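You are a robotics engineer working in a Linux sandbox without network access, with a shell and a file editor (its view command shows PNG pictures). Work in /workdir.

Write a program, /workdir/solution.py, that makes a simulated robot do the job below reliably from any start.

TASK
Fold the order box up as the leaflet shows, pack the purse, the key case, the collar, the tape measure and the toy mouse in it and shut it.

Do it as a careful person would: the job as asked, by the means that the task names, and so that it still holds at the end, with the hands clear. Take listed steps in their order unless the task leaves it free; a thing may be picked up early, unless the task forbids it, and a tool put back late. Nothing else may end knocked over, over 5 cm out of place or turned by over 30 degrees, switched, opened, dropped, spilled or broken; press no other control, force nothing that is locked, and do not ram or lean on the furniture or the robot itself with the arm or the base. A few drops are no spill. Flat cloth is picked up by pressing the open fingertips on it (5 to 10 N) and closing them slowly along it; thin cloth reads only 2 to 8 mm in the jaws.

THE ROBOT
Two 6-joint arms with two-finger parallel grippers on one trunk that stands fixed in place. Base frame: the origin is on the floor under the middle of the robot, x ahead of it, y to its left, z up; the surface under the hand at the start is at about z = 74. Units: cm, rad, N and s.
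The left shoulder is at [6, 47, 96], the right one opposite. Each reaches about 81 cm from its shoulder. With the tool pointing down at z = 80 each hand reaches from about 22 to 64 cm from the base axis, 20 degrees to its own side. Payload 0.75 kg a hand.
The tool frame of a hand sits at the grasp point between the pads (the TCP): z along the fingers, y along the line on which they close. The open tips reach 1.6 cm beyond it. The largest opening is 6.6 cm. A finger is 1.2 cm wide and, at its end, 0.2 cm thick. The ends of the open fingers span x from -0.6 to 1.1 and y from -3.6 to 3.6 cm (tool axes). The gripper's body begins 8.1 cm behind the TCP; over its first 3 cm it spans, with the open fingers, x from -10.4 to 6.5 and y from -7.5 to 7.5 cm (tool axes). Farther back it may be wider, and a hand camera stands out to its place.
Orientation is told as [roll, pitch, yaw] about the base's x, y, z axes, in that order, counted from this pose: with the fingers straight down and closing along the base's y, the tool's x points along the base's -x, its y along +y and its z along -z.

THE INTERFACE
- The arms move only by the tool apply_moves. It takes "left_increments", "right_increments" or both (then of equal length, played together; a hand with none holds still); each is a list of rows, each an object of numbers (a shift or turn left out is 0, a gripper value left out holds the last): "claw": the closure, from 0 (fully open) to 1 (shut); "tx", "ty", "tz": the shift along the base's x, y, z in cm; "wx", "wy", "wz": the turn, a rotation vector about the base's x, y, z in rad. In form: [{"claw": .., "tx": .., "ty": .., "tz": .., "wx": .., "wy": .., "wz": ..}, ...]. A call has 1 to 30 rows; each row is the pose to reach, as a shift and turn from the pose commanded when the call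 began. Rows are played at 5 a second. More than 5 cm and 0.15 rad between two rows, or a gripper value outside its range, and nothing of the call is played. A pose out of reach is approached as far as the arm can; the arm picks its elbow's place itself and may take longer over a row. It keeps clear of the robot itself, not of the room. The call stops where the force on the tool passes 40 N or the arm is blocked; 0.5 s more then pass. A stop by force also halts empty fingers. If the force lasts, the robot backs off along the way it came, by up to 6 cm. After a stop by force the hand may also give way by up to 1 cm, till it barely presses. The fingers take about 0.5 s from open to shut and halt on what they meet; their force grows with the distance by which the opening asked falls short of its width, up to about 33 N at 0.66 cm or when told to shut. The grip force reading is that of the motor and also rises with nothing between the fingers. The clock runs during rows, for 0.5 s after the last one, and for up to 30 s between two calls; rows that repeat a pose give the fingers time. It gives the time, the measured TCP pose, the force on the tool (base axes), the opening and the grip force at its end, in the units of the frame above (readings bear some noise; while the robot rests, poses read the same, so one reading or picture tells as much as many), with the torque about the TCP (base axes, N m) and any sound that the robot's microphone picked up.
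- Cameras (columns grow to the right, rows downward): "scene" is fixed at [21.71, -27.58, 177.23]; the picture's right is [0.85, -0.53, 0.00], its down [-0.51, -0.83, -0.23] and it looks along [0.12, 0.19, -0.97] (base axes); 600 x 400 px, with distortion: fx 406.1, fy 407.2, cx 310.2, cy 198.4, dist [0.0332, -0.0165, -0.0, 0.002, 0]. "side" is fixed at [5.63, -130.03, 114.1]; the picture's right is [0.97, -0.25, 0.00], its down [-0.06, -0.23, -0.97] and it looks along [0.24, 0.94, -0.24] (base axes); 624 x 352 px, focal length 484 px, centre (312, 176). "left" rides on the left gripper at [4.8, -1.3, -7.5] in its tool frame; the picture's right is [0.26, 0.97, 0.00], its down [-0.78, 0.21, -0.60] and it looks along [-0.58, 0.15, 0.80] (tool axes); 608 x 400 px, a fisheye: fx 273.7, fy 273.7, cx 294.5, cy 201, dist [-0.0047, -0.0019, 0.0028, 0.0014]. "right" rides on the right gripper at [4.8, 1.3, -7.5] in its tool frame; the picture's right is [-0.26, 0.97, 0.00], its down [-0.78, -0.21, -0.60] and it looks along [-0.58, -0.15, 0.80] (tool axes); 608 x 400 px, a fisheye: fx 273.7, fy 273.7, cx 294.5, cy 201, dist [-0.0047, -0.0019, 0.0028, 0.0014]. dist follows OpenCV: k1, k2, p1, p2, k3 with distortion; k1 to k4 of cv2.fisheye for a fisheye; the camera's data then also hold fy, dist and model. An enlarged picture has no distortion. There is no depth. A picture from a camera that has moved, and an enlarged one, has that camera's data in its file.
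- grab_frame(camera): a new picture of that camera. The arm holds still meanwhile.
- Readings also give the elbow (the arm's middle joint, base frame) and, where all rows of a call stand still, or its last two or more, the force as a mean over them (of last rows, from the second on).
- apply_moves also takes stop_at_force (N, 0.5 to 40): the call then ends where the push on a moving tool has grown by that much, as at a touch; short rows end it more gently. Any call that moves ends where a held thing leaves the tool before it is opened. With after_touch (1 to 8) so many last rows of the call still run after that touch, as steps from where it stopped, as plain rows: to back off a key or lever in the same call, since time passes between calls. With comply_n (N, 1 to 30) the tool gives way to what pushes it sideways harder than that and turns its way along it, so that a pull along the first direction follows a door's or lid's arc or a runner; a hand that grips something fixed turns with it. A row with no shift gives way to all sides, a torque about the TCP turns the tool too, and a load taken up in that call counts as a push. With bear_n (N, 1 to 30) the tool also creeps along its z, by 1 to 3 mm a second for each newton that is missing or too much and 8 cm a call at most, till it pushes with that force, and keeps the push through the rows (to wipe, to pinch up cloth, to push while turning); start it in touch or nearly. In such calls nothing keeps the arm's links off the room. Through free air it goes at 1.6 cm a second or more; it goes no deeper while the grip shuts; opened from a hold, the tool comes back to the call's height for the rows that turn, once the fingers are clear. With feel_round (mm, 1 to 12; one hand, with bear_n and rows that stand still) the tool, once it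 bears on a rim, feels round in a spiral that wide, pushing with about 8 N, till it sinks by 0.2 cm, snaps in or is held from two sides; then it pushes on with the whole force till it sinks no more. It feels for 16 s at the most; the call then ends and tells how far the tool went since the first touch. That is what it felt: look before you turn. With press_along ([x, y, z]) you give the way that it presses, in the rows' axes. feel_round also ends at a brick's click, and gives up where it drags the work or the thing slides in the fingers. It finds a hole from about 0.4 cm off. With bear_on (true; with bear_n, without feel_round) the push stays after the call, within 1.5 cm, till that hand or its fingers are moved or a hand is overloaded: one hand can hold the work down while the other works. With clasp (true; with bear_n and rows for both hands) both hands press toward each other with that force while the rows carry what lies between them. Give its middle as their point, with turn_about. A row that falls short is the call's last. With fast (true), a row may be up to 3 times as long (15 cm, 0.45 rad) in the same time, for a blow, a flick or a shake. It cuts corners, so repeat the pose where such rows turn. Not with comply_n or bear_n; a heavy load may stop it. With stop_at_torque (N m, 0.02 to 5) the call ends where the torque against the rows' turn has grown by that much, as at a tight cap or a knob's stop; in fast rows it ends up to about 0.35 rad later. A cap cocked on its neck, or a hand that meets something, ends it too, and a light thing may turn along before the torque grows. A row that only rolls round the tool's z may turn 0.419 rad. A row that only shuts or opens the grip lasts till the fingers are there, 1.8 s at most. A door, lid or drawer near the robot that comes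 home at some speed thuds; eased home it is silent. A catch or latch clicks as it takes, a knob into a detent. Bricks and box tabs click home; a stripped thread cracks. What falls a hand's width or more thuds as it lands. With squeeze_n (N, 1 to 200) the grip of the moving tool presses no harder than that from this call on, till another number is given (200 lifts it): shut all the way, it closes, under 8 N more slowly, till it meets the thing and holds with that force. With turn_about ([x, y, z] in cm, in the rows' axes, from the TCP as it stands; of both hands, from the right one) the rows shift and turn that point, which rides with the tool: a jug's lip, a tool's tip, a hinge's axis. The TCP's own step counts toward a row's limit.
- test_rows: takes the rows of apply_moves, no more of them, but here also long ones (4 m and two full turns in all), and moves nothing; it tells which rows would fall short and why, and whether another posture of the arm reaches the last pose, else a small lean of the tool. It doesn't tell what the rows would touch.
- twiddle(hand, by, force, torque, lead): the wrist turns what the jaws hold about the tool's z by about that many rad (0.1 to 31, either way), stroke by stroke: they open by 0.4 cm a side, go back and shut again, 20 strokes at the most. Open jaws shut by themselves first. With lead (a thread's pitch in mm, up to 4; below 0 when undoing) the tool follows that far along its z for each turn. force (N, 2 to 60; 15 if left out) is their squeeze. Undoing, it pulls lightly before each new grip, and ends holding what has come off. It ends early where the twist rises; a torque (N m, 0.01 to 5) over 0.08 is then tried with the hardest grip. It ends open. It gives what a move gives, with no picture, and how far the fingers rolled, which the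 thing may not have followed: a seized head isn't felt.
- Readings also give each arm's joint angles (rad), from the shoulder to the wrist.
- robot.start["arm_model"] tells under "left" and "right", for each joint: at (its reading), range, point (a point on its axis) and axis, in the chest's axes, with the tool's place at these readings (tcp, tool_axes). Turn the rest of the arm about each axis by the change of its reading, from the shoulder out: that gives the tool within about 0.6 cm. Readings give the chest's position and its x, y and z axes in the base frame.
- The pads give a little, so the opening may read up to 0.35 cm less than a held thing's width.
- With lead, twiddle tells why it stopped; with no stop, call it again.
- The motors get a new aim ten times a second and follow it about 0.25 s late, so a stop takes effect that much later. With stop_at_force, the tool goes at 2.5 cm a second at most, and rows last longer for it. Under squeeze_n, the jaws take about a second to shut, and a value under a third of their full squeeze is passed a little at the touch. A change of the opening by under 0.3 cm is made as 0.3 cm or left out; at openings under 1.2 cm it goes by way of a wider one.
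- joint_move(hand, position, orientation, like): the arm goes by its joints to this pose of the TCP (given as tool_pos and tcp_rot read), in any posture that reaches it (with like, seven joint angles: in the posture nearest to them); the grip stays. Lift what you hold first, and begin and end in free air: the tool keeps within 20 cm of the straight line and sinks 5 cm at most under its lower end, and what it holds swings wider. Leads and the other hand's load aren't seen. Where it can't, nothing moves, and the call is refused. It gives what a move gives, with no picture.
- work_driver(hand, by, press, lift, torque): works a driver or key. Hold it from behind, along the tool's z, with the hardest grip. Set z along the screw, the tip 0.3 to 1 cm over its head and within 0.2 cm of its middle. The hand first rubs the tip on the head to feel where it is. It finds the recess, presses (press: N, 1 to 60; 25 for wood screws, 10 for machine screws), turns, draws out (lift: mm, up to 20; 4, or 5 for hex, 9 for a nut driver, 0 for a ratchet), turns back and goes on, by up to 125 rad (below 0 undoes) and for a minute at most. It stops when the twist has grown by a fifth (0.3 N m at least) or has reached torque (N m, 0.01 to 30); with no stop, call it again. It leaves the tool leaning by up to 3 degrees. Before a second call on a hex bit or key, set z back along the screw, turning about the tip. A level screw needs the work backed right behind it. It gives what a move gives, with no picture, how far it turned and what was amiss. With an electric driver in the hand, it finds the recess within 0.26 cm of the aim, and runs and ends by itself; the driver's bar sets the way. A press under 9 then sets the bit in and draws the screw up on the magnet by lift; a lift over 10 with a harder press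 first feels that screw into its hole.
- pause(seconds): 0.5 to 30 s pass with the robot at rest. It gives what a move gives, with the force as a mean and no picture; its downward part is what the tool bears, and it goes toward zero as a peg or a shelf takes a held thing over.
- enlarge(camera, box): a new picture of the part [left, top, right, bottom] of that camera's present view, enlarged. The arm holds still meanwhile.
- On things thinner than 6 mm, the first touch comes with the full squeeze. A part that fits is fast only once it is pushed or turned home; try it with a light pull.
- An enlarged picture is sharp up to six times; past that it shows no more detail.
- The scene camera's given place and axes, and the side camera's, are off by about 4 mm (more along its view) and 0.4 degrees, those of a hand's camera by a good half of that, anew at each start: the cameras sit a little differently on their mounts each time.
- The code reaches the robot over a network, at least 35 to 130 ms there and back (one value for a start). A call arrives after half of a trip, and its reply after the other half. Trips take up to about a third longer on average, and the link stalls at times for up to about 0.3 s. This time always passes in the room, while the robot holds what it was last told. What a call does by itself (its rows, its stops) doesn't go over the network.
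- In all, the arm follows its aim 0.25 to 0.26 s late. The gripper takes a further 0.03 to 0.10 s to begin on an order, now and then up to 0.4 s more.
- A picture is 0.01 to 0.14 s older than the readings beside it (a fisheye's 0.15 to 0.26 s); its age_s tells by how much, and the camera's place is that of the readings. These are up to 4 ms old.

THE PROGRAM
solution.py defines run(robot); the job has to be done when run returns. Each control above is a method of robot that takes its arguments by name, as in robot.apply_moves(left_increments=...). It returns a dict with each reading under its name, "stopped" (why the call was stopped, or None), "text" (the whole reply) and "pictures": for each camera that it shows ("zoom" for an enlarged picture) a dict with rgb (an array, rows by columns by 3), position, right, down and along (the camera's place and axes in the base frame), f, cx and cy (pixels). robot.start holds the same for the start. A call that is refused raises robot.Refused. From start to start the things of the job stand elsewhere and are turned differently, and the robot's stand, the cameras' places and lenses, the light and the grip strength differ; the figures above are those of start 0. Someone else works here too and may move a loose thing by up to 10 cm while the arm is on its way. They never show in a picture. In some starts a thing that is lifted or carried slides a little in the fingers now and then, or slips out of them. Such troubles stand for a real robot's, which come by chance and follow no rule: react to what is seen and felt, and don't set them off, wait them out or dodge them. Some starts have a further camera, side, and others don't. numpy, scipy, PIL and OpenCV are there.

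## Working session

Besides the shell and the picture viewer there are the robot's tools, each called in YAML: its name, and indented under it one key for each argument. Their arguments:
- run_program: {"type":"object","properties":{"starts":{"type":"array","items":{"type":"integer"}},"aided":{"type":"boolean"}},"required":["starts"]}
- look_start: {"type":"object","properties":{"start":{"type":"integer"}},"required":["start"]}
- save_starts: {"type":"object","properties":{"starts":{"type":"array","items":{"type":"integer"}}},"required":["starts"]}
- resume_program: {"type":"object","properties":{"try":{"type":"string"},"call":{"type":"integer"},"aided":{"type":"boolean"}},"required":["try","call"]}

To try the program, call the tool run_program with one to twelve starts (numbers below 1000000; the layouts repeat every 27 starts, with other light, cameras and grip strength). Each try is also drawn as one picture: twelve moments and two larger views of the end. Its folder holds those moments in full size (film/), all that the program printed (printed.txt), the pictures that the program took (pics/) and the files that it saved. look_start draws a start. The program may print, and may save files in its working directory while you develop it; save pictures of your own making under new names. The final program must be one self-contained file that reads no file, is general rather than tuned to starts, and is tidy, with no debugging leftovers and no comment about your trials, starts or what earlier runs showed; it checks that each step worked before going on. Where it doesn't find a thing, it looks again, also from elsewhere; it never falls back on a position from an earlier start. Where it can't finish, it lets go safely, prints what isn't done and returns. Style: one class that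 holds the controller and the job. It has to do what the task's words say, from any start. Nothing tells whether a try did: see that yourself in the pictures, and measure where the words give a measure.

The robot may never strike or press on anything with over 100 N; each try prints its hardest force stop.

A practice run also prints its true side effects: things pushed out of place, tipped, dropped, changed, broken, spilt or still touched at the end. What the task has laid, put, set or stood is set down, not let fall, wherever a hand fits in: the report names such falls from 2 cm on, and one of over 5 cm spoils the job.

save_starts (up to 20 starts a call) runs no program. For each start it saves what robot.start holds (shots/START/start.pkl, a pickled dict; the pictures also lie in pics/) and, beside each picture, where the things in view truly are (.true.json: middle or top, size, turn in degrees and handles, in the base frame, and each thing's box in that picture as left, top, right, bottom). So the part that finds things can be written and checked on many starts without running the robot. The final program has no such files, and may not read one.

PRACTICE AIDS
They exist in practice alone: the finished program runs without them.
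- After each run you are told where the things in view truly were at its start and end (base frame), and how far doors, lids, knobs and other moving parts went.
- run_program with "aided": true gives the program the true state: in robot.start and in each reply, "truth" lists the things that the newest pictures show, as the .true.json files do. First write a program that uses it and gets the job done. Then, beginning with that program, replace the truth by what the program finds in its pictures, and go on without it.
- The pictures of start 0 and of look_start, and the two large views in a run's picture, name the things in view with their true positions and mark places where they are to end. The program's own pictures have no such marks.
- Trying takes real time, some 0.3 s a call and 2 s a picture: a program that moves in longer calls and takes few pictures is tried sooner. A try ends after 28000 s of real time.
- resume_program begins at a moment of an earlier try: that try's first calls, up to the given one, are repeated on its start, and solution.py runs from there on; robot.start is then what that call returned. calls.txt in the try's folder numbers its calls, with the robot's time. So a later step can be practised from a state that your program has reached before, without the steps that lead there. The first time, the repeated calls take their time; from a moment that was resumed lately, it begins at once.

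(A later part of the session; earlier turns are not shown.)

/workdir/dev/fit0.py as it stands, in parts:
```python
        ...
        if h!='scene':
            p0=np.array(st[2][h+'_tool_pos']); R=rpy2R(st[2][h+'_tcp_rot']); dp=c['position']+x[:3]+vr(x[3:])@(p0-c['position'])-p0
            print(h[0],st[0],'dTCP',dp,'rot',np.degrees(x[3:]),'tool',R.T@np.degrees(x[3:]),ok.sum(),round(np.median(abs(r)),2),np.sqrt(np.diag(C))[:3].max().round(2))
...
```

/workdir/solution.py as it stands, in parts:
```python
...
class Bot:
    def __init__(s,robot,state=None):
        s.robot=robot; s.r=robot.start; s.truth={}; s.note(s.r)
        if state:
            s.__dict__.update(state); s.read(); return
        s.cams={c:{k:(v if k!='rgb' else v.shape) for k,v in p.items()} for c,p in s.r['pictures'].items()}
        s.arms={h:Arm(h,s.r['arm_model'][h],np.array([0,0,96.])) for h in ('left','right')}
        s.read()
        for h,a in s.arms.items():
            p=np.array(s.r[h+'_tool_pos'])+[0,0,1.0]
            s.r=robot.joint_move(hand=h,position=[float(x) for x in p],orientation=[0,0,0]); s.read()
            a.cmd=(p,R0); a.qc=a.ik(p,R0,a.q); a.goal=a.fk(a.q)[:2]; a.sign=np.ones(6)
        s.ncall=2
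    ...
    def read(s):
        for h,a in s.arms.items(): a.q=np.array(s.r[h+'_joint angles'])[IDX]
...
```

```bash
mkdir -p /workdir/src; cd /workdir; cat > src/00_head.py <<'EOF'
"""Folds the order box, packs the five goods in it and shuts it.

Units are cm, rad and s.  The box frame (u, v, z) has its origin under the middle of the base
panel, u across the box, v toward the front wall and z up from the table.
"""
from types import SimpleNamespace

import cv2
import numpy as np
from scipy.ndimage import map_coordinates
from scipy.optimize import least_squares
from scipy.spatial.transform import Rotation

HANDS = ('left', 'right')
UP = np.array([0., 0., 1.])
HOME = np.diag([-1., 1., -1.])      # tool axes at roll = pitch = yaw = 0
JOINTS = [0, 1, 3, 4, 5, 6]         # the third reading belongs to no joint
OPEN = 6.6
TIP = np.array([0.25, 0., 1.6])     # middle between the fingertips, in tool axes
CARD = 0.15

# Cut edges of the flat blank (u >= 0), from the inner wall to the tuck flap.
OUTLINE = (
    ((0, 19.69), (3.2, 19.69)),
    ((3.6, 19.89), (6.6, 19.89)),
    ((6.9, 19.69), (8.58, 19.69), (8.9, 14.3)),
    ((9.5, 14.29), (13.38, 14.29), (14.39, 12.25), (14.39, 8.5)),
    ((14.53, 8.2), (14.53, -8.15)),
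    ((14.38, -8.4), (14.38, -12.08), (13.35, -14.09), (9.5, -14.09)),
    ((9.75, -14.58), (10.57, -15.1), (11.58, -16.18), (12.55, -17.67), (13.46, -19.5), (13.45, -27.73),
     (8.9, -29.55)),
    ((8.3, -30.15), (7.1, -34.7), (0, -34.7)),
)

# An arm's errors: zero, play and sag of each joint, then shift and turn of its camera's mount.
ERROR_MEAN = np.r_[np.zeros(6), np.radians([-.1, -.1, -.1, -.2, -.1, -.4]),
                   np.radians([0, .4, 1.2, 0, 0, 0]), np.zeros(6)]
ERROR_SPREAD = np.r_[np.radians([1, 1, 1, 2.5, 1.5, 2.5]), np.radians([.08, .08, .08, .15, .1, .25]),
                     np.radians([.01, .6, 1, 1, 1, .01]), [.15] * 3, [.004] * 3]


class Trouble(Exception):
    """A step did not work out."""


def unit(v):
    return np.asarray(v, float) / np.linalg.norm(v)


def turn(rotvec):
    return cv2.Rodrigues(np.asarray(rotvec, float))[0]


def rotvec(matrix):
    return Rotation.from_matrix(matrix).as_rotvec()


def axes(fingers, closing):
    """Tool axes with the fingers along one direction, closing as nearly as can be along another."""
    z = unit(fingers)
    y = unit(closing - z * (z @ closing))
    return np.c_[np.cross(y, z), y, z]


def heading(degrees):
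    return np.array([np.cos(np.radians(degrees)), np.sin(np.radians(degrees)), 0.])


def project(cam, points):
    x, y, z = np.moveaxis((points - cam.position) @ cam.axes, -1, 0)
    k = cam.dist
    if cam.model == 'fisheye':
        r = np.hypot(x, y) + 1e-12
        t = np.minimum(np.arctan2(r, z), 1.5)
        gain = t * (1 + k[0] * t ** 2 + k[1] * t ** 4 + k[2] * t ** 6 + k[3] * t ** 8) / r
        x, y = x * gain, y * gain
    else:
        x, y = x / np.maximum(z, 1e-3), y / np.maximum(z, 1e-3)
        if k is not None:
            r = np.minimum(x * x + y * y, 2)
            gain = 1 + k[0] * r + k[1] * r ** 2 + k[4] * r ** 3
            x, y = (x * gain + 2 * k[2] * x * y + k[3] * (r + 2 * x * x),
                    y * gain + 2 * k[3] * x * y + k[2] * (r + 2 * y * y))
    return np.stack([cam.cx + cam.fx * x, cam.cy + cam.fy * y], -1)


def nudged(cam, change):
    """The camera shifted by change[:3] and turned by change[3:]."""
    return SimpleNamespace(**{**vars(cam), 'position': cam.position + change[:3],
                              'axes': turn(change[3:]) @ cam.axes})


def sample(image, pixels):
    """The picture's colours at these places; black beyond its border."""
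    return np.stack([map_coordinates(image[..., k], [pixels[..., 1], pixels[..., 0]], order=1)
                     for k in range(3)], -1)


class BoxJob:
    """The controller of the two arms and the job that they do."""

    def __init__(self, robot):
        self.robot = robot
        self.reply = robot.start
        self.table = 74.
        self.box = None                 # x, y and yaw of the base panel
        self.scene_error = np.zeros(6)
        self.scene = self.camera(robot.start['pictures']['scene'])
        self.views = []                 # pictures of the flat blank, for the calibration
        self.places = []                # where the blank lay in them
        self.arms = {}
        for hand in HANDS:
            model = robot.start['arm_model'][hand]
            chest = np.array(robot.start['chest position'], float)
            axis = np.array(model['axis'], float)[JOINTS]
            self.arms[hand] = SimpleNamespace(
                at=np.array(model['at'])[JOINTS], limits=np.array(model['range'])[JOINTS],
                point=np.array(model['point'])[JOINTS] + chest, axis=axis / np.linalg.norm(axis, axis=1)[:, None],
                tcp=np.array(model['tcp']) + chest,
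                tool=Rotation.from_matrix(np.array(model['tool_axes']).T).as_matrix(),
                error=ERROR_MEAN.copy(), way=np.ones(6), opening=OPEN)
        self.take(robot.start)

EOF
cat > src/10_arms.py <<'EOF'
    # ---------------------------------------------------------------- arms

    def take(self, reply):
        self.reply = reply
        for hand, arm in self.arms.items():
            arm.read = np.array(reply[hand + '_joint angles'])[JOINTS]

    def forward(self, arm, q):
        """TCP, tool axes, Jacobian and the weight on each joint, at joint angles q."""
        rot, shift, points, ways = np.eye(3), np.zeros(3), [], []
        for point, axis, angle in zip(arm.point, arm.axis, q - arm.at):
            points.append(rot @ point + shift)
            ways.append(rot @ axis)
            step = turn(ways[-1] * angle)
            rot, shift = step @ rot, step @ (shift - points[-1]) + points[-1]
        tcp, points, ways = rot @ arm.tcp + shift, np.array(points), np.array(ways)
        weight = np.zeros(6)
        for mass, centre, carriers in ((.35, points[2], 2), (.65, points[4], 3), (.25, tcp, 5)):
            weight[:carriers] -= mass * np.cross(ways, centre - points)[:carriers, 2] / 100
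        return SimpleNamespace(tcp=tcp, tool=rot @ arm.tool, points=points, weight=weight,
                               jacobian=np.vstack([np.cross(ways, tcp - points).T, ways.T]))

    def inverse(self, arm, tcp, tool, q):
        """Joint angles near q for this pose, or None."""
        q, scale = np.array(q, float), np.array([1, 1, 1, 30, 30, 30.])
        for _ in range(50):
            now = self.forward(arm, q)
            miss = np.r_[tcp - now.tcp, rotvec(tool @ now.tool.T)] * scale
            if np.abs(miss).max() < 2e-3:
                break
            jac = now.jacobian * scale[:, None]
            step = np.linalg.solve(jac.T @ jac + .3 * np.eye(6), jac.T @ miss)
            q += step * min(1, .3 / np.abs(step).max())
        inside = (q > arm.limits[:, 0] + .08).all() and (q < arm.limits[:, 1] - .08).all()
        return q if inside and np.abs(miss).max() < .05 and q[2] > .3 else None

    def posture(self, hand, tcp, tool):
        """The joint angles, with the elbow up and the forearm unrolled, for a pose; or None."""
        arm = self.arms[hand]
        out = tcp - arm.point[1]
        waist = -np.arctan2(out[1], out[0])
        roll = waist + np.arctan2(-tool[0, 1], tool[1, 1])
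        q = self.inverse(arm, tcp, tool, [waist, .4, 1.4, 0, 1.2, (roll + np.pi) % (2 * np.pi) - np.pi])
        return q if q is not None and abs(q[3]) < 1.75 and q[4] > .15 else None

    @staticmethod
    def deviation(error, way, weight):
        """How far the joints truly stand from their readings."""
        return error[:6] + error[6:12] * way + error[12:18] * weight

    @staticmethod
    def lag(way, weight):
        """How far the joints' readings come to rest from their aim, by friction and weight."""
        forth = np.array([-3, -4 + 16 * weight[1], -2, -4, -4, -3])
        back = np.array([3, 5 + 75 * weight[1], 14, 4, 4, 3])
        return np.where(way > 0, forth, back) / 1000

    def angles(self, hand):
        arm = self.arms[hand]
        return arm.read + self.deviation(arm.error, arm.way, self.forward(arm, arm.read).weight)

    def tip(self, hand, finger=0):
        """Where a fingertip (finger = 1 or -1, on the tool's y) or the middle between them is."""
        now = self.forward(self.arms[hand], self.angles(hand))
        return now.tcp + now.tool @ (TIP + [0, finger * self.arms[hand].opening / 2, 0])

    def aim(self, hand, finger=0):
        """Where it has been sent."""
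        arm = self.arms[hand]
        return arm.goal[0] + arm.goal[1] @ (TIP + [0, finger * arm.opening / 2, 0])

    def synchronise(self, hand, rise=1.):
        """Rises a little by a move to an absolute pose, so that the commanded pose is known."""
        arm = self.arms[hand]
        now = self.forward(arm, arm.read)
        place = now.tcp + rise * UP
        self.take(self.robot.joint_move(hand=hand, position=place.tolist(),
                                        orientation=Rotation.from_matrix(now.tool @ HOME).as_euler('xyz').tolist()))
        arm.command = self.inverse(arm, place, now.tool, arm.read)
        if arm.command is None:
            arm.command = arm.read.copy()
        arm.origin = place, now.tool
        now = self.forward(arm, self.angles(hand))
        arm.goal = now.tcp, now.tool

    def line(self, hand, stops, finger=0, step=1.5):
        """Poses along straight lines through stops of (fingertip, tool axes, opening); None keeps one."""
        arm = self.arms[hand]
        point, tool, opening, poses = self.aim(hand, finger), arm.goal[1], arm.opening, []
        for stop in stops:
            to, to_tool, to_opening = (old if new is None else new for old, new in zip((point, tool, opening), stop))
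            swing = rotvec(to_tool @ tool.T)
            count = int(max(np.linalg.norm(to - point) / step, np.linalg.norm(swing) / .08,
                            abs(to_opening - opening) / (2 * step))) + 1
            for share in np.arange(1, count + 1) / count:
                rot, width = turn(swing * share) @ tool, opening + (to_opening - opening) * share
                poses.append((point + (to - point) * share - rot @ (TIP + [0, finger * width / 2, 0]), rot, width))
            point, tool, opening = to, to_tool, to_opening
        return poses

    def commands(self, hand, poses):
        """The joint aims that bring the hand truly along these poses."""
        arm = self.arms[hand]
        q = self.angles(hand)
        last, way, command, plan = q.copy(), arm.way, arm.command, []
        for tcp, tool, opening in poses:
            q = self.inverse(arm, tcp, tool, q)
            if q is None:
                raise Trouble(f'the {hand} hand does not reach {tcp.round(1)}')
            moving = np.abs(q - last) > .0015
            new_way = np.where(moving, np.sign(q - last), way)
            weight = self.forward(arm, q).weight
            offset = self.deviation(arm.error, new_way, weight) + self.lag(new_way, weight)
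            if not plan and (new_way != way)[1:3].any():     # take up the friction before setting off
                plan.append((np.where(new_way != way, last - offset, command), arm.opening))
            way, command, last = new_way, np.where(moving, q - offset, command), np.where(moving, q, last)
            plan.append((command, opening))
        return plan, way

    def play(self, paths, rest=0, **options):
        """Moves the hands together along their poses and rests there for so many rows."""
        plans = {hand: self.commands(hand, poses) for hand, poses in paths.items()}
        count = max(len(plan) for plan, _ in plans.values()) + rest
        for first in range(0, count, 30):
            rows = {}
            for hand, (plan, way) in plans.items():
                arm, rows[hand + '_increments'] = self.arms[hand], []
                for index in range(first, min(first + 30, count)):
                    arm.command, opening = plan[min(index, len(plan) - 1)]
                    pose = self.forward(arm, arm.command)
                    row = np.r_[pose.tcp - arm.origin[0], rotvec(pose.tool @ arm.origin[1].T), 1 - opening / OPEN]
                    rows[hand + '_increments'].append(
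                        dict(zip(('tx', 'ty', 'tz', 'wx', 'wy', 'wz', 'claw'), row.round(6).tolist())))
                arm.origin, arm.opening, arm.way, arm.goal = (pose.tcp, pose.tool), opening, way, paths[hand][-1][:2]
            self.take(self.robot.apply_moves(**rows, **options))
            if self.reply['stopped'] or 'reach' in self.reply['text']:
                raise Trouble(f'a move was stopped: {self.reply["stopped"] or "out of reach"}')

    def move(self, hand, *stops, finger=0, step=1.5, rest=0, **options):
        stops = [(*stop, None, None)[:3] if isinstance(stop, tuple) else (stop, None, None) for stop in stops]
        self.play({hand: self.line(hand, stops, finger, step)}, rest, **options)

    def flight(self, hand, point, tool, opening=None, finger=0):
        """Poses of a flight through free air: the wrist unwinds, the fingertips keep to a line."""
        arm = self.arms[hand]
        opening = arm.opening if opening is None else opening
        tcp = point - tool @ (TIP + [0, finger * opening / 2, 0])
        start, end = self.angles(hand), self.posture(hand, tcp, tool)
        if end is None:
            raise Trouble(f'the {hand} hand does not reach {tcp.round(1)}')
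        begin = self.forward(arm, start).tcp
        spin = np.abs(end - start) * [1, 1, 1, 1, 1, 1]
        count = int(max(spin.max() / .1, np.linalg.norm(tcp - begin) / 3.5,
                        np.linalg.norm(np.abs(self.forward(arm, start).jacobian[3:] @ (end - start))) / .1)) + 2
        poses = []
        for share in np.arange(1, count + 1) / count:
            pose = self.forward(arm, start + (end - start) * share)
            floor = begin[2] + (tcp[2] - begin[2]) * share
            poses.append((pose.tcp + max(0, floor - pose.tcp[2]) * UP, pose.tool,
                          arm.opening + (opening - arm.opening) * share))
        return poses

    def fly(self, hand, point, tool, opening=None, finger=0, rest=0):
        self.play({hand: self.flight(hand, point, tool, opening, finger)}, rest)

    def wait(self, seconds):
        self.take(self.robot.pause(seconds=seconds))

    def park(self, *hands):
        """Takes the hands up and out of the scene camera's view of the work."""
        low = {hand: self.line(hand, [(self.tip(hand) + (self.table + 16 - self.tip(hand)[2]) * UP, None, None)], step=3)
               for hand in hands if self.tip(hand)[2] < self.table + 14}
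        if low:
            self.play(low)
        spots = {'left': (np.array([26., 46, self.table + 27]), 0), 'right': (np.array([26., -52, self.table + 27]), 0)}
        self.play({hand: self.flight(hand, spots[hand][0], HOME) for hand in hands}, rest=1)

EOF
cat > src/20_sight.py <<'EOF'
    # ---------------------------------------------------------------- cameras

    @staticmethod
    def camera(picture):
        return SimpleNamespace(
            image=cv2.GaussianBlur(np.asarray(picture['rgb'], np.float32), (0, 0), .6),
            position=np.array(picture['position'], float),
            axes=np.array([picture['right'], picture['down'], picture['along']], float).T,
            fx=picture['f'], fy=picture.get('fy', picture['f']), cx=picture['cx'], cy=picture['cy'],
            dist=picture.get('dist'), model=picture.get('model'))

    def overhead(self, centre=None, radius=None):
        """A picture of the scene camera, enlarged about a point if one is given."""
        if centre is None:
            picture = self.robot.grab_frame(camera='scene')['pictures']['scene']
        else:
            size = np.array(self.scene.image.shape[1::-1], float)
            half = size * min(.5, self.scene.fx * radius / np.linalg.norm(centre - self.scene.position) / size[1])
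            middle = np.clip(project(self.scene, centre), half, size - half)
            box = np.r_[middle - half, middle + half].round().astype(int).tolist()
            picture = self.robot.enlarge(camera='scene', box=box)['pictures']['zoom']
        cam = self.camera(picture)
        cam.given = cam.position, cam.axes
        return nudged(cam, self.scene_error)

    def snap(self, hand):
        """A picture of a hand's camera, placed where that camera truly is."""
        arm, reply = self.arms[hand], self.robot.grab_frame(camera=hand)
        self.take(reply)
        cam = self.camera(reply['pictures'][hand])
        tool = Rotation.from_euler('xyz', reply[hand + '_tcp_rot']).as_matrix() @ HOME
        cam.mount = tool.T @ (cam.position - reply[hand + '_tool_pos']), tool.T @ cam.axes
        cam.hand, cam.read, cam.way = hand, arm.read.copy(), arm.way.copy()
        cam.weight = self.forward(arm, arm.read).weight
        cam.position, cam.axes = self.mounted(cam, arm.error)
        return cam

    def mounted(self, cam, error):
        pose = self.forward(self.arms[cam.hand], cam.read + self.deviation(error, cam.way, cam.weight))
        return pose.tcp + pose.tool @ (cam.mount[0] + error[18:21]), pose.tool @ turn(error[21:]) @ cam.mount[1]

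    # ---------------------------------------------------------------- the blank

    def at(self, u, v, z=0., box=None):
        x, y, _ = self.box if box is None else box
        return self.along(u, v, z, box) + [x, y, self.table]

    def along(self, u, v, z=0., box=None):
        yaw = (self.box if box is None else box)[2]
        return np.stack(np.broadcast_arrays(u, v, z), -1) @ turn(yaw * UP).T

    def local(self, point):
        return (point - self.at(0, 0)) @ turn(self.box[2] * UP)

    @staticmethod
    def rim(runs=OUTLINE):
        """Points on the blank's cut edges and their outward normals."""
        points, normals = [], []
        for run in runs:
            for a, b in zip(np.array(run), np.array(run)[1:]):
                d = unit(b - a)
                for t in np.arange(.35, np.linalg.norm(b - a) - .3, .5):
                    for mirror in ([1, 1], [-1, 1]):
                        points.append((a + d * t) * mirror)
                        normals.append(np.array([-d[1], d[0]]) * mirror)
        return np.array(points), np.array(normals)

    @staticmethod
    def shape(margin=0.):
        half = np.array([point for run in OUTLINE for point in run], float)
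        half += margin * np.sign(half - [0, 0])
        return np.r_[half, half[::-1] * [-1, 1]]

    @staticmethod
    def edges(cam, points, normals, reach):
        """Seeks the card's edge up to reach pixels from these points: found, pixel and direction."""
        pixels = project(cam, points)
        run = project(cam, points + .1 * np.cross(normals, UP)) - pixels
        out = run[:, ::-1] * [1, -1] / (np.linalg.norm(run, axis=1)[:, None] + 1e-9)
        out *= np.sign(((project(cam, points + .1 * normals) - pixels) * out).sum(1))[:, None]
        steps = np.arange(-reach - 3, reach + 3.01, .5)
        colour = sample(cam.image, pixels[:, None] + steps[:, None] * out[:, None]) + 5
        red, blue = colour[..., 0], colour[..., 2]
        drop = blue[:, 4:-8] - blue[:, 8:-4]
        pale = np.log(blue / red)
        card = (pale[:, :-12] - pale[:, 12:] > .15) & (blue[:, :-12] > 80) & (red[:, 12:] > .45 * red[:, :-12])
        score, rows = np.where(card, drop, 0), np.arange(len(points))
        best = np.clip(score.argmax(1), 1, drop.shape[1] - 2)
        before, peak, after = (drop[rows, best + k] for k in (-1, 0, 1))
        found = (score[rows, best] > 10) & (peak >= before) & (peak >= after)
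        offset = steps[6:-6][best] + .25 * (before - after) / np.minimum(before - 2 * peak + after, -1e-3)
        return found, pixels + offset[:, None] * out, out

    def register(self, cam, reaches):
        """Places the camera so that the flat blank fits its picture; None if it does not."""
        flat, normals = self.rim()
        points, normals = self.at(*flat.T, CARD), self.along(*normals.T)
        change = np.zeros(6)
        for reach in reaches:
            found, pixels, out = self.edges(nudged(cam, change), points, normals, reach)
            if found.sum() < 40:
                return None
            fit = least_squares(
                lambda x: np.r_[((project(nudged(cam, x), points[found]) - pixels[found]) * out[found]).sum(1),
                                .3 * x[:3], 3 * x[3:]], change, loss='cauchy', f_scale=max(reach / 6, .3))
            change = fit.x
        if (np.abs(fit.fun[:-6]) < .5).sum() < max(40, .7 * found.sum()):
            return None
        placed = nudged(cam, change)
        spread = np.linalg.inv(fit.jac.T @ fit.jac) * .3 ** 2
        return SimpleNamespace(position=self.local(placed.position), axes=turn(-self.box[2] * UP) @ placed.axes,
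                               spread=spread)

    def locate(self, cam, runs=OUTLINE, reaches=(12, 6, 3), least=40):
        """Fits the box's place to those of its cut edges that lie flat; True if they were seen."""
        flat, normals = self.rim(runs)
        box = self.box.copy()
        for reach in reaches:
            found, pixels, out = self.edges(cam, self.at(*flat.T, CARD, box), self.along(*normals.T, 0, box), reach)
            if found.sum() < least:
                return False
            fit = least_squares(
                lambda x: np.r_[((project(cam, self.at(*flat[found].T, CARD, x)) - pixels[found]) * out[found]).sum(1),
                                (x - self.box) * [.3, .3, 5]], box, loss='cauchy', f_scale=max(reach / 6, .4))
            box = fit.x
        if (np.abs(fit.fun[:-3]) < 1).sum() < max(least, .6 * found.sum()):
            return False
        self.box = box
        return True

    def plan_view(self, cam, scale, height=0.):
        """The picture as seen from straight above; rows run along x from 10, columns along y from -75."""
        x, y = np.meshgrid(np.arange(10, 85, 1 / scale), np.arange(-75, 55, 1 / scale), indexing='ij')
        return sample(cam.image, project(cam, np.stack([x, y, np.full_like(x, self.table + height)], -1)))

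    def find_blank(self):
        """Finds the flat blank anywhere on the table."""
        for _ in range(3):
            cam, scale = self.overhead(), 2
            view = self.plan_view(cam, scale) + 5
            pale, bright = np.log(view[..., 2] / view[..., 0]), view[..., 1]
            lit = bright > .55 * np.percentile(bright, 90)
            level = np.percentile(pale[lit], [20, 85]).mean()
            card = np.where(lit & (pale > level), 1, -1).astype(np.float32)
            card = cv2.copyMakeBorder(card, 80, 80, 80, 80, cv2.BORDER_CONSTANT, value=-1)
            best = (-np.inf,)
            for yaw in np.radians(np.arange(-180, 180, 3)):
                corners = self.along(*self.shape().T, 0, (0, 0, yaw))[:, 1::-1] * scale + 80
                inside = cv2.fillPoly(np.zeros((161, 161), np.uint8), [corners.round().astype(np.int32)], 1)
                ring = cv2.dilate(inside, np.ones((11, 11))) - inside
                score = cv2.matchTemplate(card, (inside / inside.sum() - ring / ring.sum()).astype(np.float32),
                                          cv2.TM_CCORR)
                row, column = np.unravel_index(score.argmax(), score.shape)
                best = max(best, (score.max(), 10 + row / scale, -75 + column / scale, yaw))
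            self.box = np.array(best[1:])
            if self.locate(cam, reaches=(8, 4, 2), least=100):
                return
            self.park(*HANDS)
        raise Trouble('the flat box is not to be seen')

    def survey(self, views):
        """Looks at the flat blank from these (hand, fingertip, tool axes) and fits the arms' errors."""
        self.places.append(self.box.copy())
        place = len(self.places) - 1
        cam = self.overhead(self.at(0, -7), 32)
        seen = self.register(cam, (10, 5, 2))
        if seen:
            self.views.append((None, place, cam.given, seen))
        for hand, point, tool in views:
            self.fly(hand, point, tool, OPEN, rest=2)
            cam = self.snap(hand)
            seen = self.register(cam, (35, 20, 10, 4, 2))
            if seen:
                cam.image = None
                self.views.append((hand, place, cam, seen))
        self.calibrate()

    def calibrate(self):
        """Fits the arms' errors, the scene camera's and the blank's places to all views of the blank."""
        floor = np.diag([.04] * 3 + [.002] * 3) ** 2
        weights = [np.linalg.cholesky(np.linalg.inv(seen.spread + (floor if hand else floor / 100))).T
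                   for hand, _, _, seen in self.views]

        def misses(x):
            errors, scene, places = dict(zip(HANDS, x[:48].reshape(2, 24))), x[48:54], x[55:].reshape(-1, 3)
            out = [(errors[hand] - ERROR_MEAN) / ERROR_SPREAD for hand in HANDS]
            out += [scene / ([.5] * 3 + [.007] * 3), [(x[54] - 74) / .3], (places - self.places).ravel() / 5]
            for (hand, place, cam, seen), weight in zip(self.views, weights):
                position, rot = self.mounted(cam, errors[hand]) if hand else (cam[0] + scene[:3], turn(scene[3:]) @ cam[1])
                frame = turn(places[place, 2] * UP)
                out.append(weight @ np.r_[frame @ seen.position + [*places[place, :2], x[54]] - position,
                                          rotvec(frame @ seen.axes @ rot.T)])
            return np.concatenate(out)

        start = np.r_[self.arms['left'].error, self.arms['right'].error, self.scene_error, self.table,
                      np.ravel(self.places)]
        fit = least_squares(misses, start, loss='soft_l1', f_scale=2, x_scale='jac', max_nfev=12)
        self.arms['left'].error, self.arms['right'].error = fit.x[:24], fit.x[24:48]
        self.scene_error, self.table = fit.x[48:54], fit.x[54]
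        self.places = list(fit.x[55:].reshape(-1, 3))
        self.box = self.places[-1].copy()
        self.misfit = fit.fun[55 + 3 * len(self.places):].reshape(-1, 6)
        for hand, arm in self.arms.items():
            now = self.forward(arm, self.angles(hand))
            arm.goal = now.tcp, now.tool

EOF
cat > dev/devbase.py <<'EOF'

import pickle
np.set_printoptions(precision=2, suppress=True, linewidth=170)
class Counting:
    """robot proxy that counts calls and keeps the truth"""
    def __init__(s, robot, n=0, truth=None):
        s._r=robot; s.n=n; s.truth=truth or {}; s.start=robot.start; s.Refused=robot.Refused; s._note(robot.start)
    def _note(s,r):
        for t in r.get('truth',[]): s.truth[t['name']]=t
    def __getattr__(s,k):
        f=getattr(s._r,k)
        def call(**kw):
            r=f(**kw); s.n+=1; s._note(r)
            if k=='apply_moves':
                odd=[l for l in r['text'].split('\n') if not l.startswith(('left_','right_','chest','time','left joints','right joints'))]
                if odd: print('NOTE',s.n,odd)
            return r
        return call
class Dev(BoxJob):
    def save(s,tag):
        st={k:v for k,v in vars(s).items() if k not in('robot','reply')}
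        pickle.dump((st,s.robot.n,s.robot.truth),open(f'st_{tag}.pkl','wb')); print('SAVED',tag,'call',s.robot.n,'t',s.reply['time'])
    @classmethod
    def load(c,robot,run,tag):
        st,n,truth=pickle.load(open(f'/workdir/runs/{run}/st_{tag}.pkl','rb'))
        s=c.__new__(c); s.__dict__.update(st); s.robot=Counting(robot,n,truth); s.reply=robot.start
        return s
    def folds(s):
        return {k[10:]:round(v['now']) for k,v in s.robot.truth.items() if 'now' in v and abs(v['now'])>0.5}
    def see(s,tag='',P=None,cam='side',half=16):
        c=s.__dict__.get('side') if cam=='side' else None
        P=s.at(0,0,2) if P is None else P
        if c is None: s.overhead(P,half)
        else:
            size=np.array(c.image.shape[1::-1],float); h=size*min(.5,c.fx*half/np.linalg.norm(P-c.position)/size[1])
            m=np.clip(project(c,P),h,size-h); s.robot.enlarge(camera='side',box=np.r_[m-h,m+h].round().astype(int).tolist())
        t=s.robot.truth.get('order box',{})
        print(tag,t.get('centre'),round(t.get('yaw',0)%360-180),t.get('tilt'),s.folds())
    def show(s,h,tag='',finger=0):
        print(tag,h[0],'tip',s.local(s.tip(h,finger)),'err',s.local(s.tip(h,finger))-s.local(s.aim(h,finger)),'F',np.array(s.reply[h+'_ft_force']),'w',s.reply[h+'_grip_width'])
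def fresh(robot):
    j=Dev(Counting(robot))
    if 'side' in robot.start['pictures']: j.side=j.camera(robot.start['pictures']['side'])
    return j
EOF
cat > dev/x1.py <<'EOF'
def run(robot):
    import time
    j=fresh(robot)
    for h in HANDS: j.synchronise(h)
    j.park(*HANDS); j.find_blank(); print('blank',j.box,np.degrees(j.box[2]))
    for h,sg in (('left',1),('right',-1)):
        views=[]
        for (u,v,z,lean,yaw) in [(-8,13,15,0,-70),(4,12,14,20,-140),(3,10,14,30,-80),(-10,7,14,20,10),(-6,20,12,0,-110),(-10,10,14,0,-20)]:
            views.append((h,j.at(u,v*sg-(6 if sg<0 else 0),z),turn([-sg*np.radians(lean),0,0])@turn(np.radians(yaw*sg)*UP)@HOME))
        t=time.time(); j.survey(views); j.park(h)
    print('box',j.box,np.degrees(j.box[2]),'table',j.table,'scene',j.scene_error[:3],np.degrees(j.scene_error[3:]),len(j.views),'misfit',np.sqrt((j.misfit**2).mean(1)))
    for h,a in j.arms.items(): print(h,np.degrees(a.error[:18]).reshape(3,6),a.error[18:21])
    j.save('a')
EOF
cat > dev/mk.sh <<'EOF'
#!/bin/bash
cd /workdir; cat src/[0-8]*.py dev/devbase.py dev/$1.py > solution.py; python3 -m py_compile solution.py
EOF
chmod +x dev/mk.sh; dev/mk.sh x1
```

```text
(no output)
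```

run_program:
  starts: [4,23]
  aided: true

```text
start 4: the program crashed; ended at 10 s after 7 calls; force stops 0; side effects: none; picture: runs/019_start4/film.png
truly, at the start (base frame, cm): order box middle [42.6, -7.2, 74.1], turned 177.0 degrees; purse middle [69.6, 16.9, 74.9], turned -94.0 degrees; order box inside top [42.6, -7.3, 74.2], turned 177.0 degrees; key case middle [57.1, 29.5, 74.9], turned 137.0 degrees; collar middle [30.9, 17.4, 74.8], turned 144.0 degrees; tape measure middle [48.4, 18.5, 74.8], turned -140.0 degrees; toy mouse middle [58.8, 14.4, 74.9], turned -17.0 degrees; brass paw type middle [33.8, 30.0, 75.1], turned -90.0 degrees; brass e type middle [41.8, 30.0, 75.1], turned -90.0 degrees; brass h type middle [33.8, 35.5, 75.1], turned -90.0 degrees; brass s type middle [49.8, 30.0, 75.1], turned -90.0 degrees; order box right side middle [30.8, -6.6, 74.1], turned to 0.0 degrees (shut 90.0, open 0.0); thumb nut middle [33.8, 44.0, 74.8], turned -90.0 degrees; order box right front ear middle [31.4, 4.5, 74.1], turned to -0.0 degrees (shut 90.0, open 0.0); order box front wall middle [43.2, 4.0, 74.1], turned to -0.0 degrees (shut 90.0, open 0.0); order box wall top middle [43.3, 6.9, 74.1], turned to -0.0 degrees (shut 90.0, open 0.0)
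truly, at the end (base frame, cm): order box middle [42.6, -7.2, 74.1], turned 177.0 degrees; purse middle [69.6, 16.9, 74.9], turned -94.0 degrees; order box inside top [42.6, -7.3, 74.2], turned 177.0 degrees; key case middle [57.1, 29.5, 74.9], turned 137.0 degrees; collar middle [30.9, 17.4, 74.8], turned 144.0 degrees; tape measure middle [48.4, 18.5, 74.8], turned -140.0 degrees; toy mouse middle [58.8, 14.4, 74.9], turned -17.0 degrees; order box right front ear middle [31.4, 4.5, 74.1], turned to -0.0 degrees (shut 90.0, open 0.0); order box wall top middle [43.3, 6.9, 74.1], turned to -0.0 degrees (shut 90.0, open 0.0); order box front wall middle [43.2, 4.0, 74.1], turned to -0.0 degrees (shut 90.0, open 0.0); order box inner wall middle [43.5, 9.8, 74.1], turned to -0.0 degrees (shut 90.0, open 0.0); order box right side middle [30.8, -6.6, 74.1], turned to 0.0 degrees (shut 90.0, open 0.0); order box left front ear middle [54.9, 3.3, 74.1], turned to -0.0 degrees (shut 90.0, open 0.0); oil bottle middle [27.3, -63.3, 77.9], turned -90.0 degrees; order box left side middle [54.4, -7.8, 74.1], turned to 0.0 degrees (shut 90.0, open 0.0); brass paw type middle [33.8, 30.0, 75.1], turned -90.0 degrees
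truly, parts that move: order box right side turns from 90 (shut) to 0 (open) degrees: 0 at the start, 0 to 0 on the way, 0 at the end; order box right front ear turns from 90 (shut) to 0 (open) degrees: -0 at the start, -0 to -0 on the way, -0 at the end; order box front wall turns from 90 (shut) to 0 (open) degrees: -0 at the start, -0 to -0 on the way, -0 at the end; order box wall top turns from 90 (shut) to 0 (open) degrees: -0 at the start, -0 to -0 on the way, -0 at the end; order box lid flap turns from 90 (shut) to 0 (open) degrees: 0 at the start, 0 to 0 on the way, 0 at the end; order box inner wall turns from 90 (shut) to 0 (open) degrees: -0 at the start, -0 to -0 on the way, -0 at the end; order box left front ear turns from 90 (shut) to 0 (open) degrees: -0 at the start, -0 to -0 on the way, -0 at the end; order box left side turns from 90 (shut) to 0 (open) degrees: 0 at the start, 0 to 0 on the way, 0 at the end
blank [43.7  -7.03 -0.05] -3.062027999601957
Traceback (most recent call last):
  File "solution.py", line 560, in run
    t=time.time(); j.survey(views); j.park(h)
                   ~~~~~~~~^^^^^^^
  File "solution.py", line 471, in survey
    cam = self.snap(hand)
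  File "solution.py", line 329, in snap
    self.take(reply)
    ~~~~~~~~~^^^^^^^
  File "solution.py", line 129, in take
    arm.read = np.array(reply[hand + '_joint angles'])[JOINTS]
                        ~~~~~^^^^^^^^^^^^^^^^^^^^^^^^
KeyError: 'left_joint angles'

start 23: the program crashed; ended at 11 s after 7 calls; force stops 0; side effects: none; picture: runs/019_start23/film.png
truly, at the start (base frame, cm): order box middle [45.0, -1.7, 74.1], turned -180.0 degrees; purse middle [48.9, 27.1, 74.9], turned 50.0 degrees; order box inside top [45.0, -1.9, 74.2], turned -180.0 degrees; key case middle [32.9, 24.2, 74.9], turned -98.0 degrees; collar middle [24.9, 24.8, 74.8], turned 130.0 degrees; tape measure middle [40.2, 25.7, 74.8], turned 151.0 degrees; toy mouse middle [58.0, 17.0, 74.9], turned 175.0 degrees; brass s type middle [44.8, 35.0, 75.1], turned -90.0 degrees; brass e type middle [36.8, 35.0, 75.1], turned -90.0 degrees; type holder middle [42.8, 54.5, 76.0], turned -90.0 degrees; brass h type middle [28.8, 40.5, 75.1], turned -90.0 degrees; brass paw type middle [28.8, 35.0, 75.1], turned -90.0 degrees; thumb nut middle [28.8, 49.0, 74.8], turned -90.0 degrees; type leaflet middle [66.7, 54.0, 87.3], turned -90.0 degrees; order box right side middle [33.2, -1.7, 74.1], turned to 0.0 degrees (shut 90.0, open 0.0); end stop middle [28.8, 58.2, 74.7], turned -90.0 degrees
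truly, at the end (base frame, cm): order box middle [45.0, -1.7, 74.1], turned -180.0 degrees; purse middle [48.9, 27.1, 74.9], turned 50.0 degrees; order box inside top [45.0, -1.9, 74.2], turned -180.0 degrees; key case middle [32.9, 24.2, 74.9], turned -98.0 degrees; collar middle [24.9, 24.8, 74.8], turned 130.0 degrees; tape measure middle [40.2, 25.7, 74.8], turned 151.0 degrees; toy mouse middle [58.0, 17.0, 74.9], turned 175.0 degrees; order box right front ear middle [33.2, 9.4, 74.1], turned to -0.0 degrees (shut 90.0, open 0.0); order box front wall middle [45.0, 9.4, 74.1], turned to -0.0 degrees (shut 90.0, open 0.0); order box wall top middle [45.0, 12.4, 74.1], turned to -0.0 degrees (shut 90.0, open 0.0); order box inner wall middle [45.0, 15.3, 74.1], turned to -0.0 degrees (shut 90.0, open 0.0); order box right side middle [33.2, -1.7, 74.1], turned to 0.0 degrees (shut 90.0, open 0.0); order box left front ear middle [56.7, 9.4, 74.1], turned to -0.0 degrees (shut 90.0, open 0.0); oil bottle middle [22.3, -58.3, 77.9], turned -90.0 degrees; order box left side middle [56.8, -1.7, 74.1], turned to 0.0 degrees (shut 90.0, open 0.0); order box right back ear middle [33.2, -12.8, 74.1], turned to 0.0 degrees (shut 90.0, open 0.0)
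truly, parts that move: order box right side turns from 90 (shut) to 0 (open) degrees: 0 at the start, 0 to 0 on the way, 0 at the end; order box right front ear turns from 90 (shut) to 0 (open) degrees: -0 at the start, -0 to -0 on the way, -0 at the end; order box front wall turns from 90 (shut) to 0 (open) degrees: -0 at the start, -0 to -0 on the way, -0 at the end; order box wall top turns from 90 (shut) to 0 (open) degrees: -0 at the start, -0 to -0 on the way, -0 at the end; order box inner wall turns from 90 (shut) to 0 (open) degrees: -0 at the start, -0 to -0 on the way, -0 at the end; order box left front ear turns from 90 (shut) to 0 (open) degrees: -0 at the start, -0 to -0 on the way, -0 at the end; order box left side turns from 90 (shut) to 0 (open) degrees: 0 at the start, 0 to 0 on the way, 0 at the end; order box right back ear turns from 90 (shut) to 0 (open) degrees: 0 at the start, 0 to 0 on the way, 0 at the end
blank [44.68 -2.53 -0.01] -0.4274535693854737
Traceback (most recent call last):
  File "solution.py", line 560, in run
    t=time.time(); j.survey(views); j.park(h)
                   ~~~~~~~~^^^^^^^
  File "solution.py", line 471, in survey
    cam = self.snap(hand)
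  File "solution.py", line 329, in snap
    self.take(reply)
    ~~~~~~~~~^^^^^^^
  File "solution.py", line 129, in take
    arm.read = np.array(reply[hand + '_joint angles'])[JOINTS]
                        ~~~~~^^^^^^^^^^^^^^^^^^^^^^^^
KeyError: 'left_joint angles'
```

```bash
cd /workdir; python3 - <<'EOF'
s=open('src/20_sight.py').read()
s=s.replace("""        arm, reply = self.arms[hand], self.robot.grab_frame(camera=hand)
        self.take(reply)
        cam = self.camera(reply['pictures'][hand])
""","""        arm, reply = self.arms[hand], self.reply
        cam = self.camera(self.robot.grab_frame(camera=hand)['pictures'][hand])
""")
open('src/20_sight.py','w').write(s)
EOF
dev/mk.sh x1
```

```text
(no output)
```

run_program:
  starts: [4]
  aided: true

```text
start 4: the program crashed; ended at 43 s after 21 calls; force stops 0; side effects: none; picture: runs/020_start4/film.png
truly, at the start (base frame, cm): order box middle [42.6, -7.2, 74.1], turned 177.0 degrees; purse middle [69.6, 16.9, 74.9], turned -94.0 degrees; order box inside top [42.6, -7.3, 74.2], turned 177.0 degrees; key case middle [57.1, 29.5, 74.9], turned 137.0 degrees; collar middle [30.9, 17.4, 74.8], turned 144.0 degrees; tape measure middle [48.4, 18.5, 74.8], turned -140.0 degrees; toy mouse middle [58.8, 14.4, 74.9], turned -17.0 degrees; brass paw type middle [33.8, 30.0, 75.1], turned -90.0 degrees; brass e type middle [41.8, 30.0, 75.1], turned -90.0 degrees; brass h type middle [33.8, 35.5, 75.1], turned -90.0 degrees; brass s type middle [49.8, 30.0, 75.1], turned -90.0 degrees; order box right side middle [30.8, -6.6, 74.1], turned to 0.0 degrees (shut 90.0, open 0.0); thumb nut middle [33.8, 44.0, 74.8], turned -90.0 degrees; order box right front ear middle [31.4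, 4.5, 74.1], turned to -0.0 degrees (shut 90.0, open 0.0); order box front wall middle [43.2, 4.0, 74.1], turned to -0.0 degrees (shut 90.0, open 0.0); order box wall top middle [43.3, 6.9, 74.1], turned to -0.0 degrees (shut 90.0, open 0.0)
truly, at the end (base frame, cm): order box middle [42.6, -7.2, 74.1], turned 177.0 degrees; purse middle [69.6, 16.9, 74.9], turned -94.0 degrees; order box inside top [42.6, -7.3, 74.2], turned 177.0 degrees; key case middle [57.1, 29.5, 74.9], turned 137.0 degrees; collar middle [30.9, 17.4, 74.8], turned 144.0 degrees; tape measure middle [48.4, 18.5, 74.8], turned -140.0 degrees; toy mouse middle [58.8, 14.4, 74.9], turned -17.0 degrees; order box right lid wing middle [30.6, -29.0, 74.1], turned to 0.0 degrees (shut 90.0, open 0.0); order box right back ear middle [30.3, -17.7, 74.1], turned to 0.0 degrees (shut 90.0, open 0.0); order box lid middle [41.5, -29.1, 74.1], turned to 0.0 degrees (shut 90.0, open 0.0); order box back wall middle [42.0, -18.4, 74.1], turned to -0.0 degrees (shut 90.0, open 0.0); order box lid flap middle [41.0, -39.5, 74.1], turned to 0.0 degrees (shut 90.0, open 0.0); order box right side middle [30.8, -6.6, 74.1], turned to 0.0 degrees (shut 90.0, open 0.0); order box left lid wing middle [52.3, -30.1, 74.1], turned to 0.0 degrees (shut 90.0, open 0.0); order box left back ear middle [53.8, -18.9, 74.1], turned to 0.0 degrees (shut 90.0, open 0.0); thumb nut middle [33.8, 44.0, 74.8], turned -90.0 degrees
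truly, parts that move: order box right side turns from 90 (shut) to 0 (open) degrees: 0 at the start, 0 to 0 on the way, 0 at the end; order box right front ear turns from 90 (shut) to 0 (open) degrees: -0 at the start, -0 to -0 on the way, -0 at the end; order box front wall turns from 90 (shut) to 0 (open) degrees: -0 at the start, -0 to -0 on the way, -0 at the end; order box wall top turns from 90 (shut) to 0 (open) degrees: -0 at the start, -0 to -0 on the way, -0 at the end; order box lid flap turns from 90 (shut) to 0 (open) degrees: 0 at the start, 0 to 0 on the way, 0 at the end; order box inner wall turns from 90 (shut) to 0 (open) degrees: -0 at the start, -0 to -0 on the way, -0 at the end; order box left front ear turns from 90 (shut) to 0 (open) degrees: -0 at the start, -0 to -0 on the way, -0 at the end; order box left side turns from 90 (shut) to 0 (open) degrees: 0 at the start, 0 to 0 on the way, 0 at the end
blank [43.7  -7.03 -0.05] -3.061438823966529
Traceback (most recent call last):
  File "solution.py", line 559, in run
    t=time.time(); j.survey(views); j.park(h)
                   ~~~~~~~~^^^^^^^
  File "solution.py", line 469, in survey
    self.fly(hand, point, tool, OPEN, rest=2)
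    ~~~~~~~~^^^^^^^^^^^^^^^^^^^^^^^^^^^^^^^^^
  File "solution.py", line 287, in fly
    self.play({hand: self.flight(hand, point, tool, opening, finger)}, rest)
                     ~~~~~~~~~~~^^^^^^^^^^^^^^^^^^^^^^^^^^^^^^^^^^^^
  File "solution.py", line 273, in flight
    raise Trouble(f'the {hand} hand does not reach {tcp.round(1)}')
<run_path>.Trouble: the right hand does not reach [ 45.8 -25.6  89.5]
```

```bash
cd /workdir; python3 - <<'EOF'
s=open('src/10_arms.py').read()
old=s[s.index("        out = tcp - arm.point[1]"):s.index("        return q if q is not None and abs(q[3])")]
new="""        was, out = arm.point[4] - arm.point[1], tcp - 20 * tool[:, 2] - arm.point[1]
        waist = arm.at[0] + arm.axis[0, 2] * np.arctan2(np.cross(was, out)[2], was[:2] @ out[:2])
        q = np.array([waist, .4, 1.4, 0, 1.2, 0])
        pose = self.forward(arm, q)
        q[5] = np.clip(rotvec(tool @ pose.tool.T) @ pose.jacobian[3:, 5], -2.9, 2.9)
        q = self.inverse(arm, tcp, tool, q)
"""
s=s.replace(old,new)
s=s.replace("""        spin = np.abs(end - start) * [1, 1, 1, 1, 1, 1]
        count = int(max(spin.max() / .1, np.linalg.norm(tcp - begin) / 3.5,
                        np.linalg.norm(np.abs(self.forward(arm, start).jacobian[3:] @ (end - start))) / .1)) + 2
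""","""        speeds = [self.forward(arm, start + (end - start) * share).jacobian @ (end - start) for share in (0, .5, 1)]
        count = int(max(max(np.linalg.norm(s[:3]) / 4, np.linalg.norm(s[3:]) / .125) for s in speeds)) + 2
""")
open('src/10_arms.py','w').write(s)
EOF
cat > dev/dry.py <<'EOF'
#!/usr/bin/env python3
# dry run of solution.py: kinematics only. usage: dry.py RUN TAG  (state), checks reach, row limits and clearances
import sys,pickle,runpy,numpy as np
sys.dont_write_bytecode=True
G=runpy.run_path('/workdir/solution.py'); G=G['run'].__globals__
Dev,turn,rotvec,HOME,JOINTS,Rotation=(G[k] for k in ('Dev','turn','rotvec','HOME','JOINTS','Rotation'))
def grid(x,y,z):
    g=np.stack(np.meshgrid(*[np.linspace(a,b,max(2,int((b-a)/1.5)+1)) for a,b in (x,y,z)],indexing='ij'),-1)
    m=np.zeros(g.shape[:3],bool); m[[0,-1]]=1; m[:,[0,-1]]=1; m[:,:,[0,-1]]=1; return g[m]
BODY=np.r_[grid((-2.5,2.5),(-7.5,7.5),(-11,-8.1)),grid((-10.4,-5),(-3,3),(-15,-9.5)),grid((2.5,6.5),(-3,3),(-11,-7)),grid((-3,3),(-3,3),(-22,-11))]
def cloud(j,h,q,w):
    p=j.forward(j.arms[h],q); f=[]
    for z in np.arange(1.6,-8.2,-1.):
        d=min(1.6-z,6.5)*.36
        f+=[[x,s*y,z] for s in(1,-1) for x in(-.35-d,.25,.85+d) for y in(w/2,w/2+.2+d)]
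    e,wr=p.points[2],p.points[4]; fa=np.array([wr+(e-wr)*t+d for t in np.linspace(0,1,10) for d in np.r_[np.eye(3),-np.eye(3)]*3])
    return p.tcp+np.array(f)@p.tool.T,np.r_[p.tcp+BODY@p.tool.T,fa]
from scipy.spatial import cKDTree
class Dry:
    Refused=RuntimeError
    def __init__(s): s.start={'time':0,'pictures':{}}; s.t=0; s.j=None; s.log=[]
    def bind(s,j):
        s.j=j; s.cmd={h:a.origin for h,a in j.arms.items()}; s.q={h:a.command.copy() for h,a in j.arms.items()}; s.w={h:a.opening for h,a in j.arms.items()}
        s.way={h:a.way.copy() for h,a in j.arms.items()}; s.rd={h:a.read.copy() for h,a in j.arms.items()}; j.reply=s.reply()
    def reply(s):
        r={'time':s.t,'stopped':None,'text':''}
        for h,a in s.j.arms.items():
            q=np.zeros(7); q[JOINTS]=s.rd[h]; p=s.j.forward(a,s.rd[h])
            r.update({h+'_joint angles':q,h+'_tool_pos':p.tcp,h+'_tcp_rot':Rotation.from_matrix(p.tool@HOME).as_euler('xyz'),h+'_ft_force':np.zeros(3),h+'_grip_width':s.w[h]})
        return r
    def apply_moves(s,**kw):
        j=s.j; rows={h:kw[h+'_increments'] for h in j.arms if h+'_increments' in kw}; n=len(next(iter(rows.values()))); last=dict(s.cmd); worst=[99,99,99,99]
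        for i in range(n):
            for h in rows:
                r=rows[h][i]; a=j.arms[h]; g=lambda *k:np.array([r.get(x,0) for x in k]); p=s.cmd[h][0]+g('tx','ty','tz'); R=turn(g('wx','wy','wz'))@s.cmd[h][1]
                if np.linalg.norm(p-last[h][0])>5 or np.linalg.norm(rotvec(R@last[h][1].T))>.15: print('  !! ROW TOO LONG',h,i,np.linalg.norm(p-last[h][0]),np.linalg.norm(rotvec(R@last[h][1].T)))
                last[h]=p,R; q=j.inverse(a,p,R,s.q[h])
                if q is None: print('  !! command out of reach',h,p); continue
                s.q[h]=q; wt=j.forward(a,q).weight; s.rd[h]=np.clip(s.rd[h],q+j.lag(np.ones(6),wt),q+j.lag(-np.ones(6),wt))
                if 'claw' in r: s.w[h]=6.6*(1-r['claw'])
                worst[3]=min(worst[3],q[2])
            C={h:cloud(j,h,s.rd[h]+j.deviation(a.error,0,j.forward(a,s.rd[h]).weight),s.w[h]) for h,a in j.arms.items()}
            worst[0]=min(worst[0],cKDTree(np.vstack(C['left'])).query(np.vstack(C['right']))[0].min())
            for h in rows:
                B=C[h][1]; worst[1]=min(worst[1],B[:,2].min()-74); A=np.vstack(C[h]); worst[2]=min(worst[2],np.maximum(A[:,0]-17.5,A[:,2]-82).min())
        s.cmd=last; s.t+=n*.2+.6
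        if worst[0]<3 or worst[1]<2 or worst[2]<1.5 or worst[3]<.45: print(f'  !! t={s.t:.0f} hands {worst[0]:.1f} table {worst[1]:.1f} platform {worst[2]:.1f} elbow {worst[3]:.2f}',list(rows))
        return s.reply()
    def pause(s,seconds): s.t+=seconds; return s.reply()
    def joint_move(s,hand,position,orientation):
        s.cmd[hand]=np.array(position),Rotation.from_euler('xyz',orientation).as_matrix()@HOME; s.rd[hand]=s.q[hand]=s.j.inverse(s.j.arms[hand],*s.cmd[hand],s.q[hand]); return s.reply()
load=Dev.load.__func__
def dload(c,robot,run,tag):
    j=load(c,robot,run,tag); robot.bind(j); return j
Dev.load=classmethod(dload); Dev.dry=True
Dev.see=lambda s,tag='',*a,**k:print('see',tag,f't={s.reply["time"]:.0f}')
Dev.show=lambda *a,**k:None; Dev.save=lambda s,t:None; Dev.refit=lambda s,*a,**k:True
r=Dry(); G['run'](r); print('dry end t=',r.t)
EOF
python3 - <<'EOF'
import re
s=open('/workdir/dev/x1.py').read()
s=s.replace("(4,12,14,20,-140)","(4,12,14,20,-130)")
open('/workdir/dev/x1.py','w').write(s)
EOF
dev/mk.sh x1; python3 - <<'EOF'
import runpy,pickle,numpy as np
G=runpy.run_path('/workdir/solution.py'); globals().update(G)
class R: start=pickle.load(open('/workdir/shots/4/start.pkl','rb'))
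j=BoxJob(R); j.box=np.array([42.6,-7.2,-.05])
for h,sg in (('left',1),('right',-1)):
    print(j.arms[h].axis)
    for (u,v,z,lean,yaw) in [(-8,13,15,0,-70),(4,12,14,20,-130),(3,10,14,30,-80),(-10,7,14,20,10),(-6,20,12,0,-110),(-10,10,14,0,-20)]:
        T=turn([-sg*np.radians(lean),0,0])@turn(np.radians(yaw*sg)*UP)@HOME
        print(j.posture(h,j.at(u,v*sg-(6 if sg<0 else 0),z)-T@TIP,T))
EOF
```

```text
[[ 0.    0.   -1.  ]
 [ 0.53  0.85  0.  ]
 [ 0.53  0.85  0.  ]
 [-0.83  0.52  0.21]
 [ 0.53  0.85  0.  ]
 [ 0.01 -0.01  1.  ]]
[ 0.95  0.58  1.24 -0.    1.33 -0.27]
[ 0.71  0.74  1.02  0.29  1.16 -1.65]
[ 0.7   0.69  1.17  0.48  0.98 -0.9 ]
[0.96 0.51 1.43 0.25 0.92 1.02]
[ 0.83  0.48  1.51 -0.    1.15 -1.09]
[1.01 0.63 1.18 0.   1.33 0.66]
[[ 0.    0.    1.  ]
 [-0.83  0.56  0.  ]
 [-0.83  0.56  0.  ]
 [ 0.55  0.81  0.2 ]
 [-0.83  0.56  0.  ]
 [-0.01 -0.01 -1.  ]]
[ 0.66  0.1   1.98 -0.    1.06 -0.56]
[ 0.35  0.34  1.72  0.39  1.   -2.12]
[ 0.33  0.33  1.79  0.62  0.94 -1.43]
[0.65 0.08 2.1  0.4  0.79 0.57]
[ 0.46  0.08  2.12 -0.    0.94 -1.46]
[0.75 0.13 1.97 0.   1.03 0.4 ]
```

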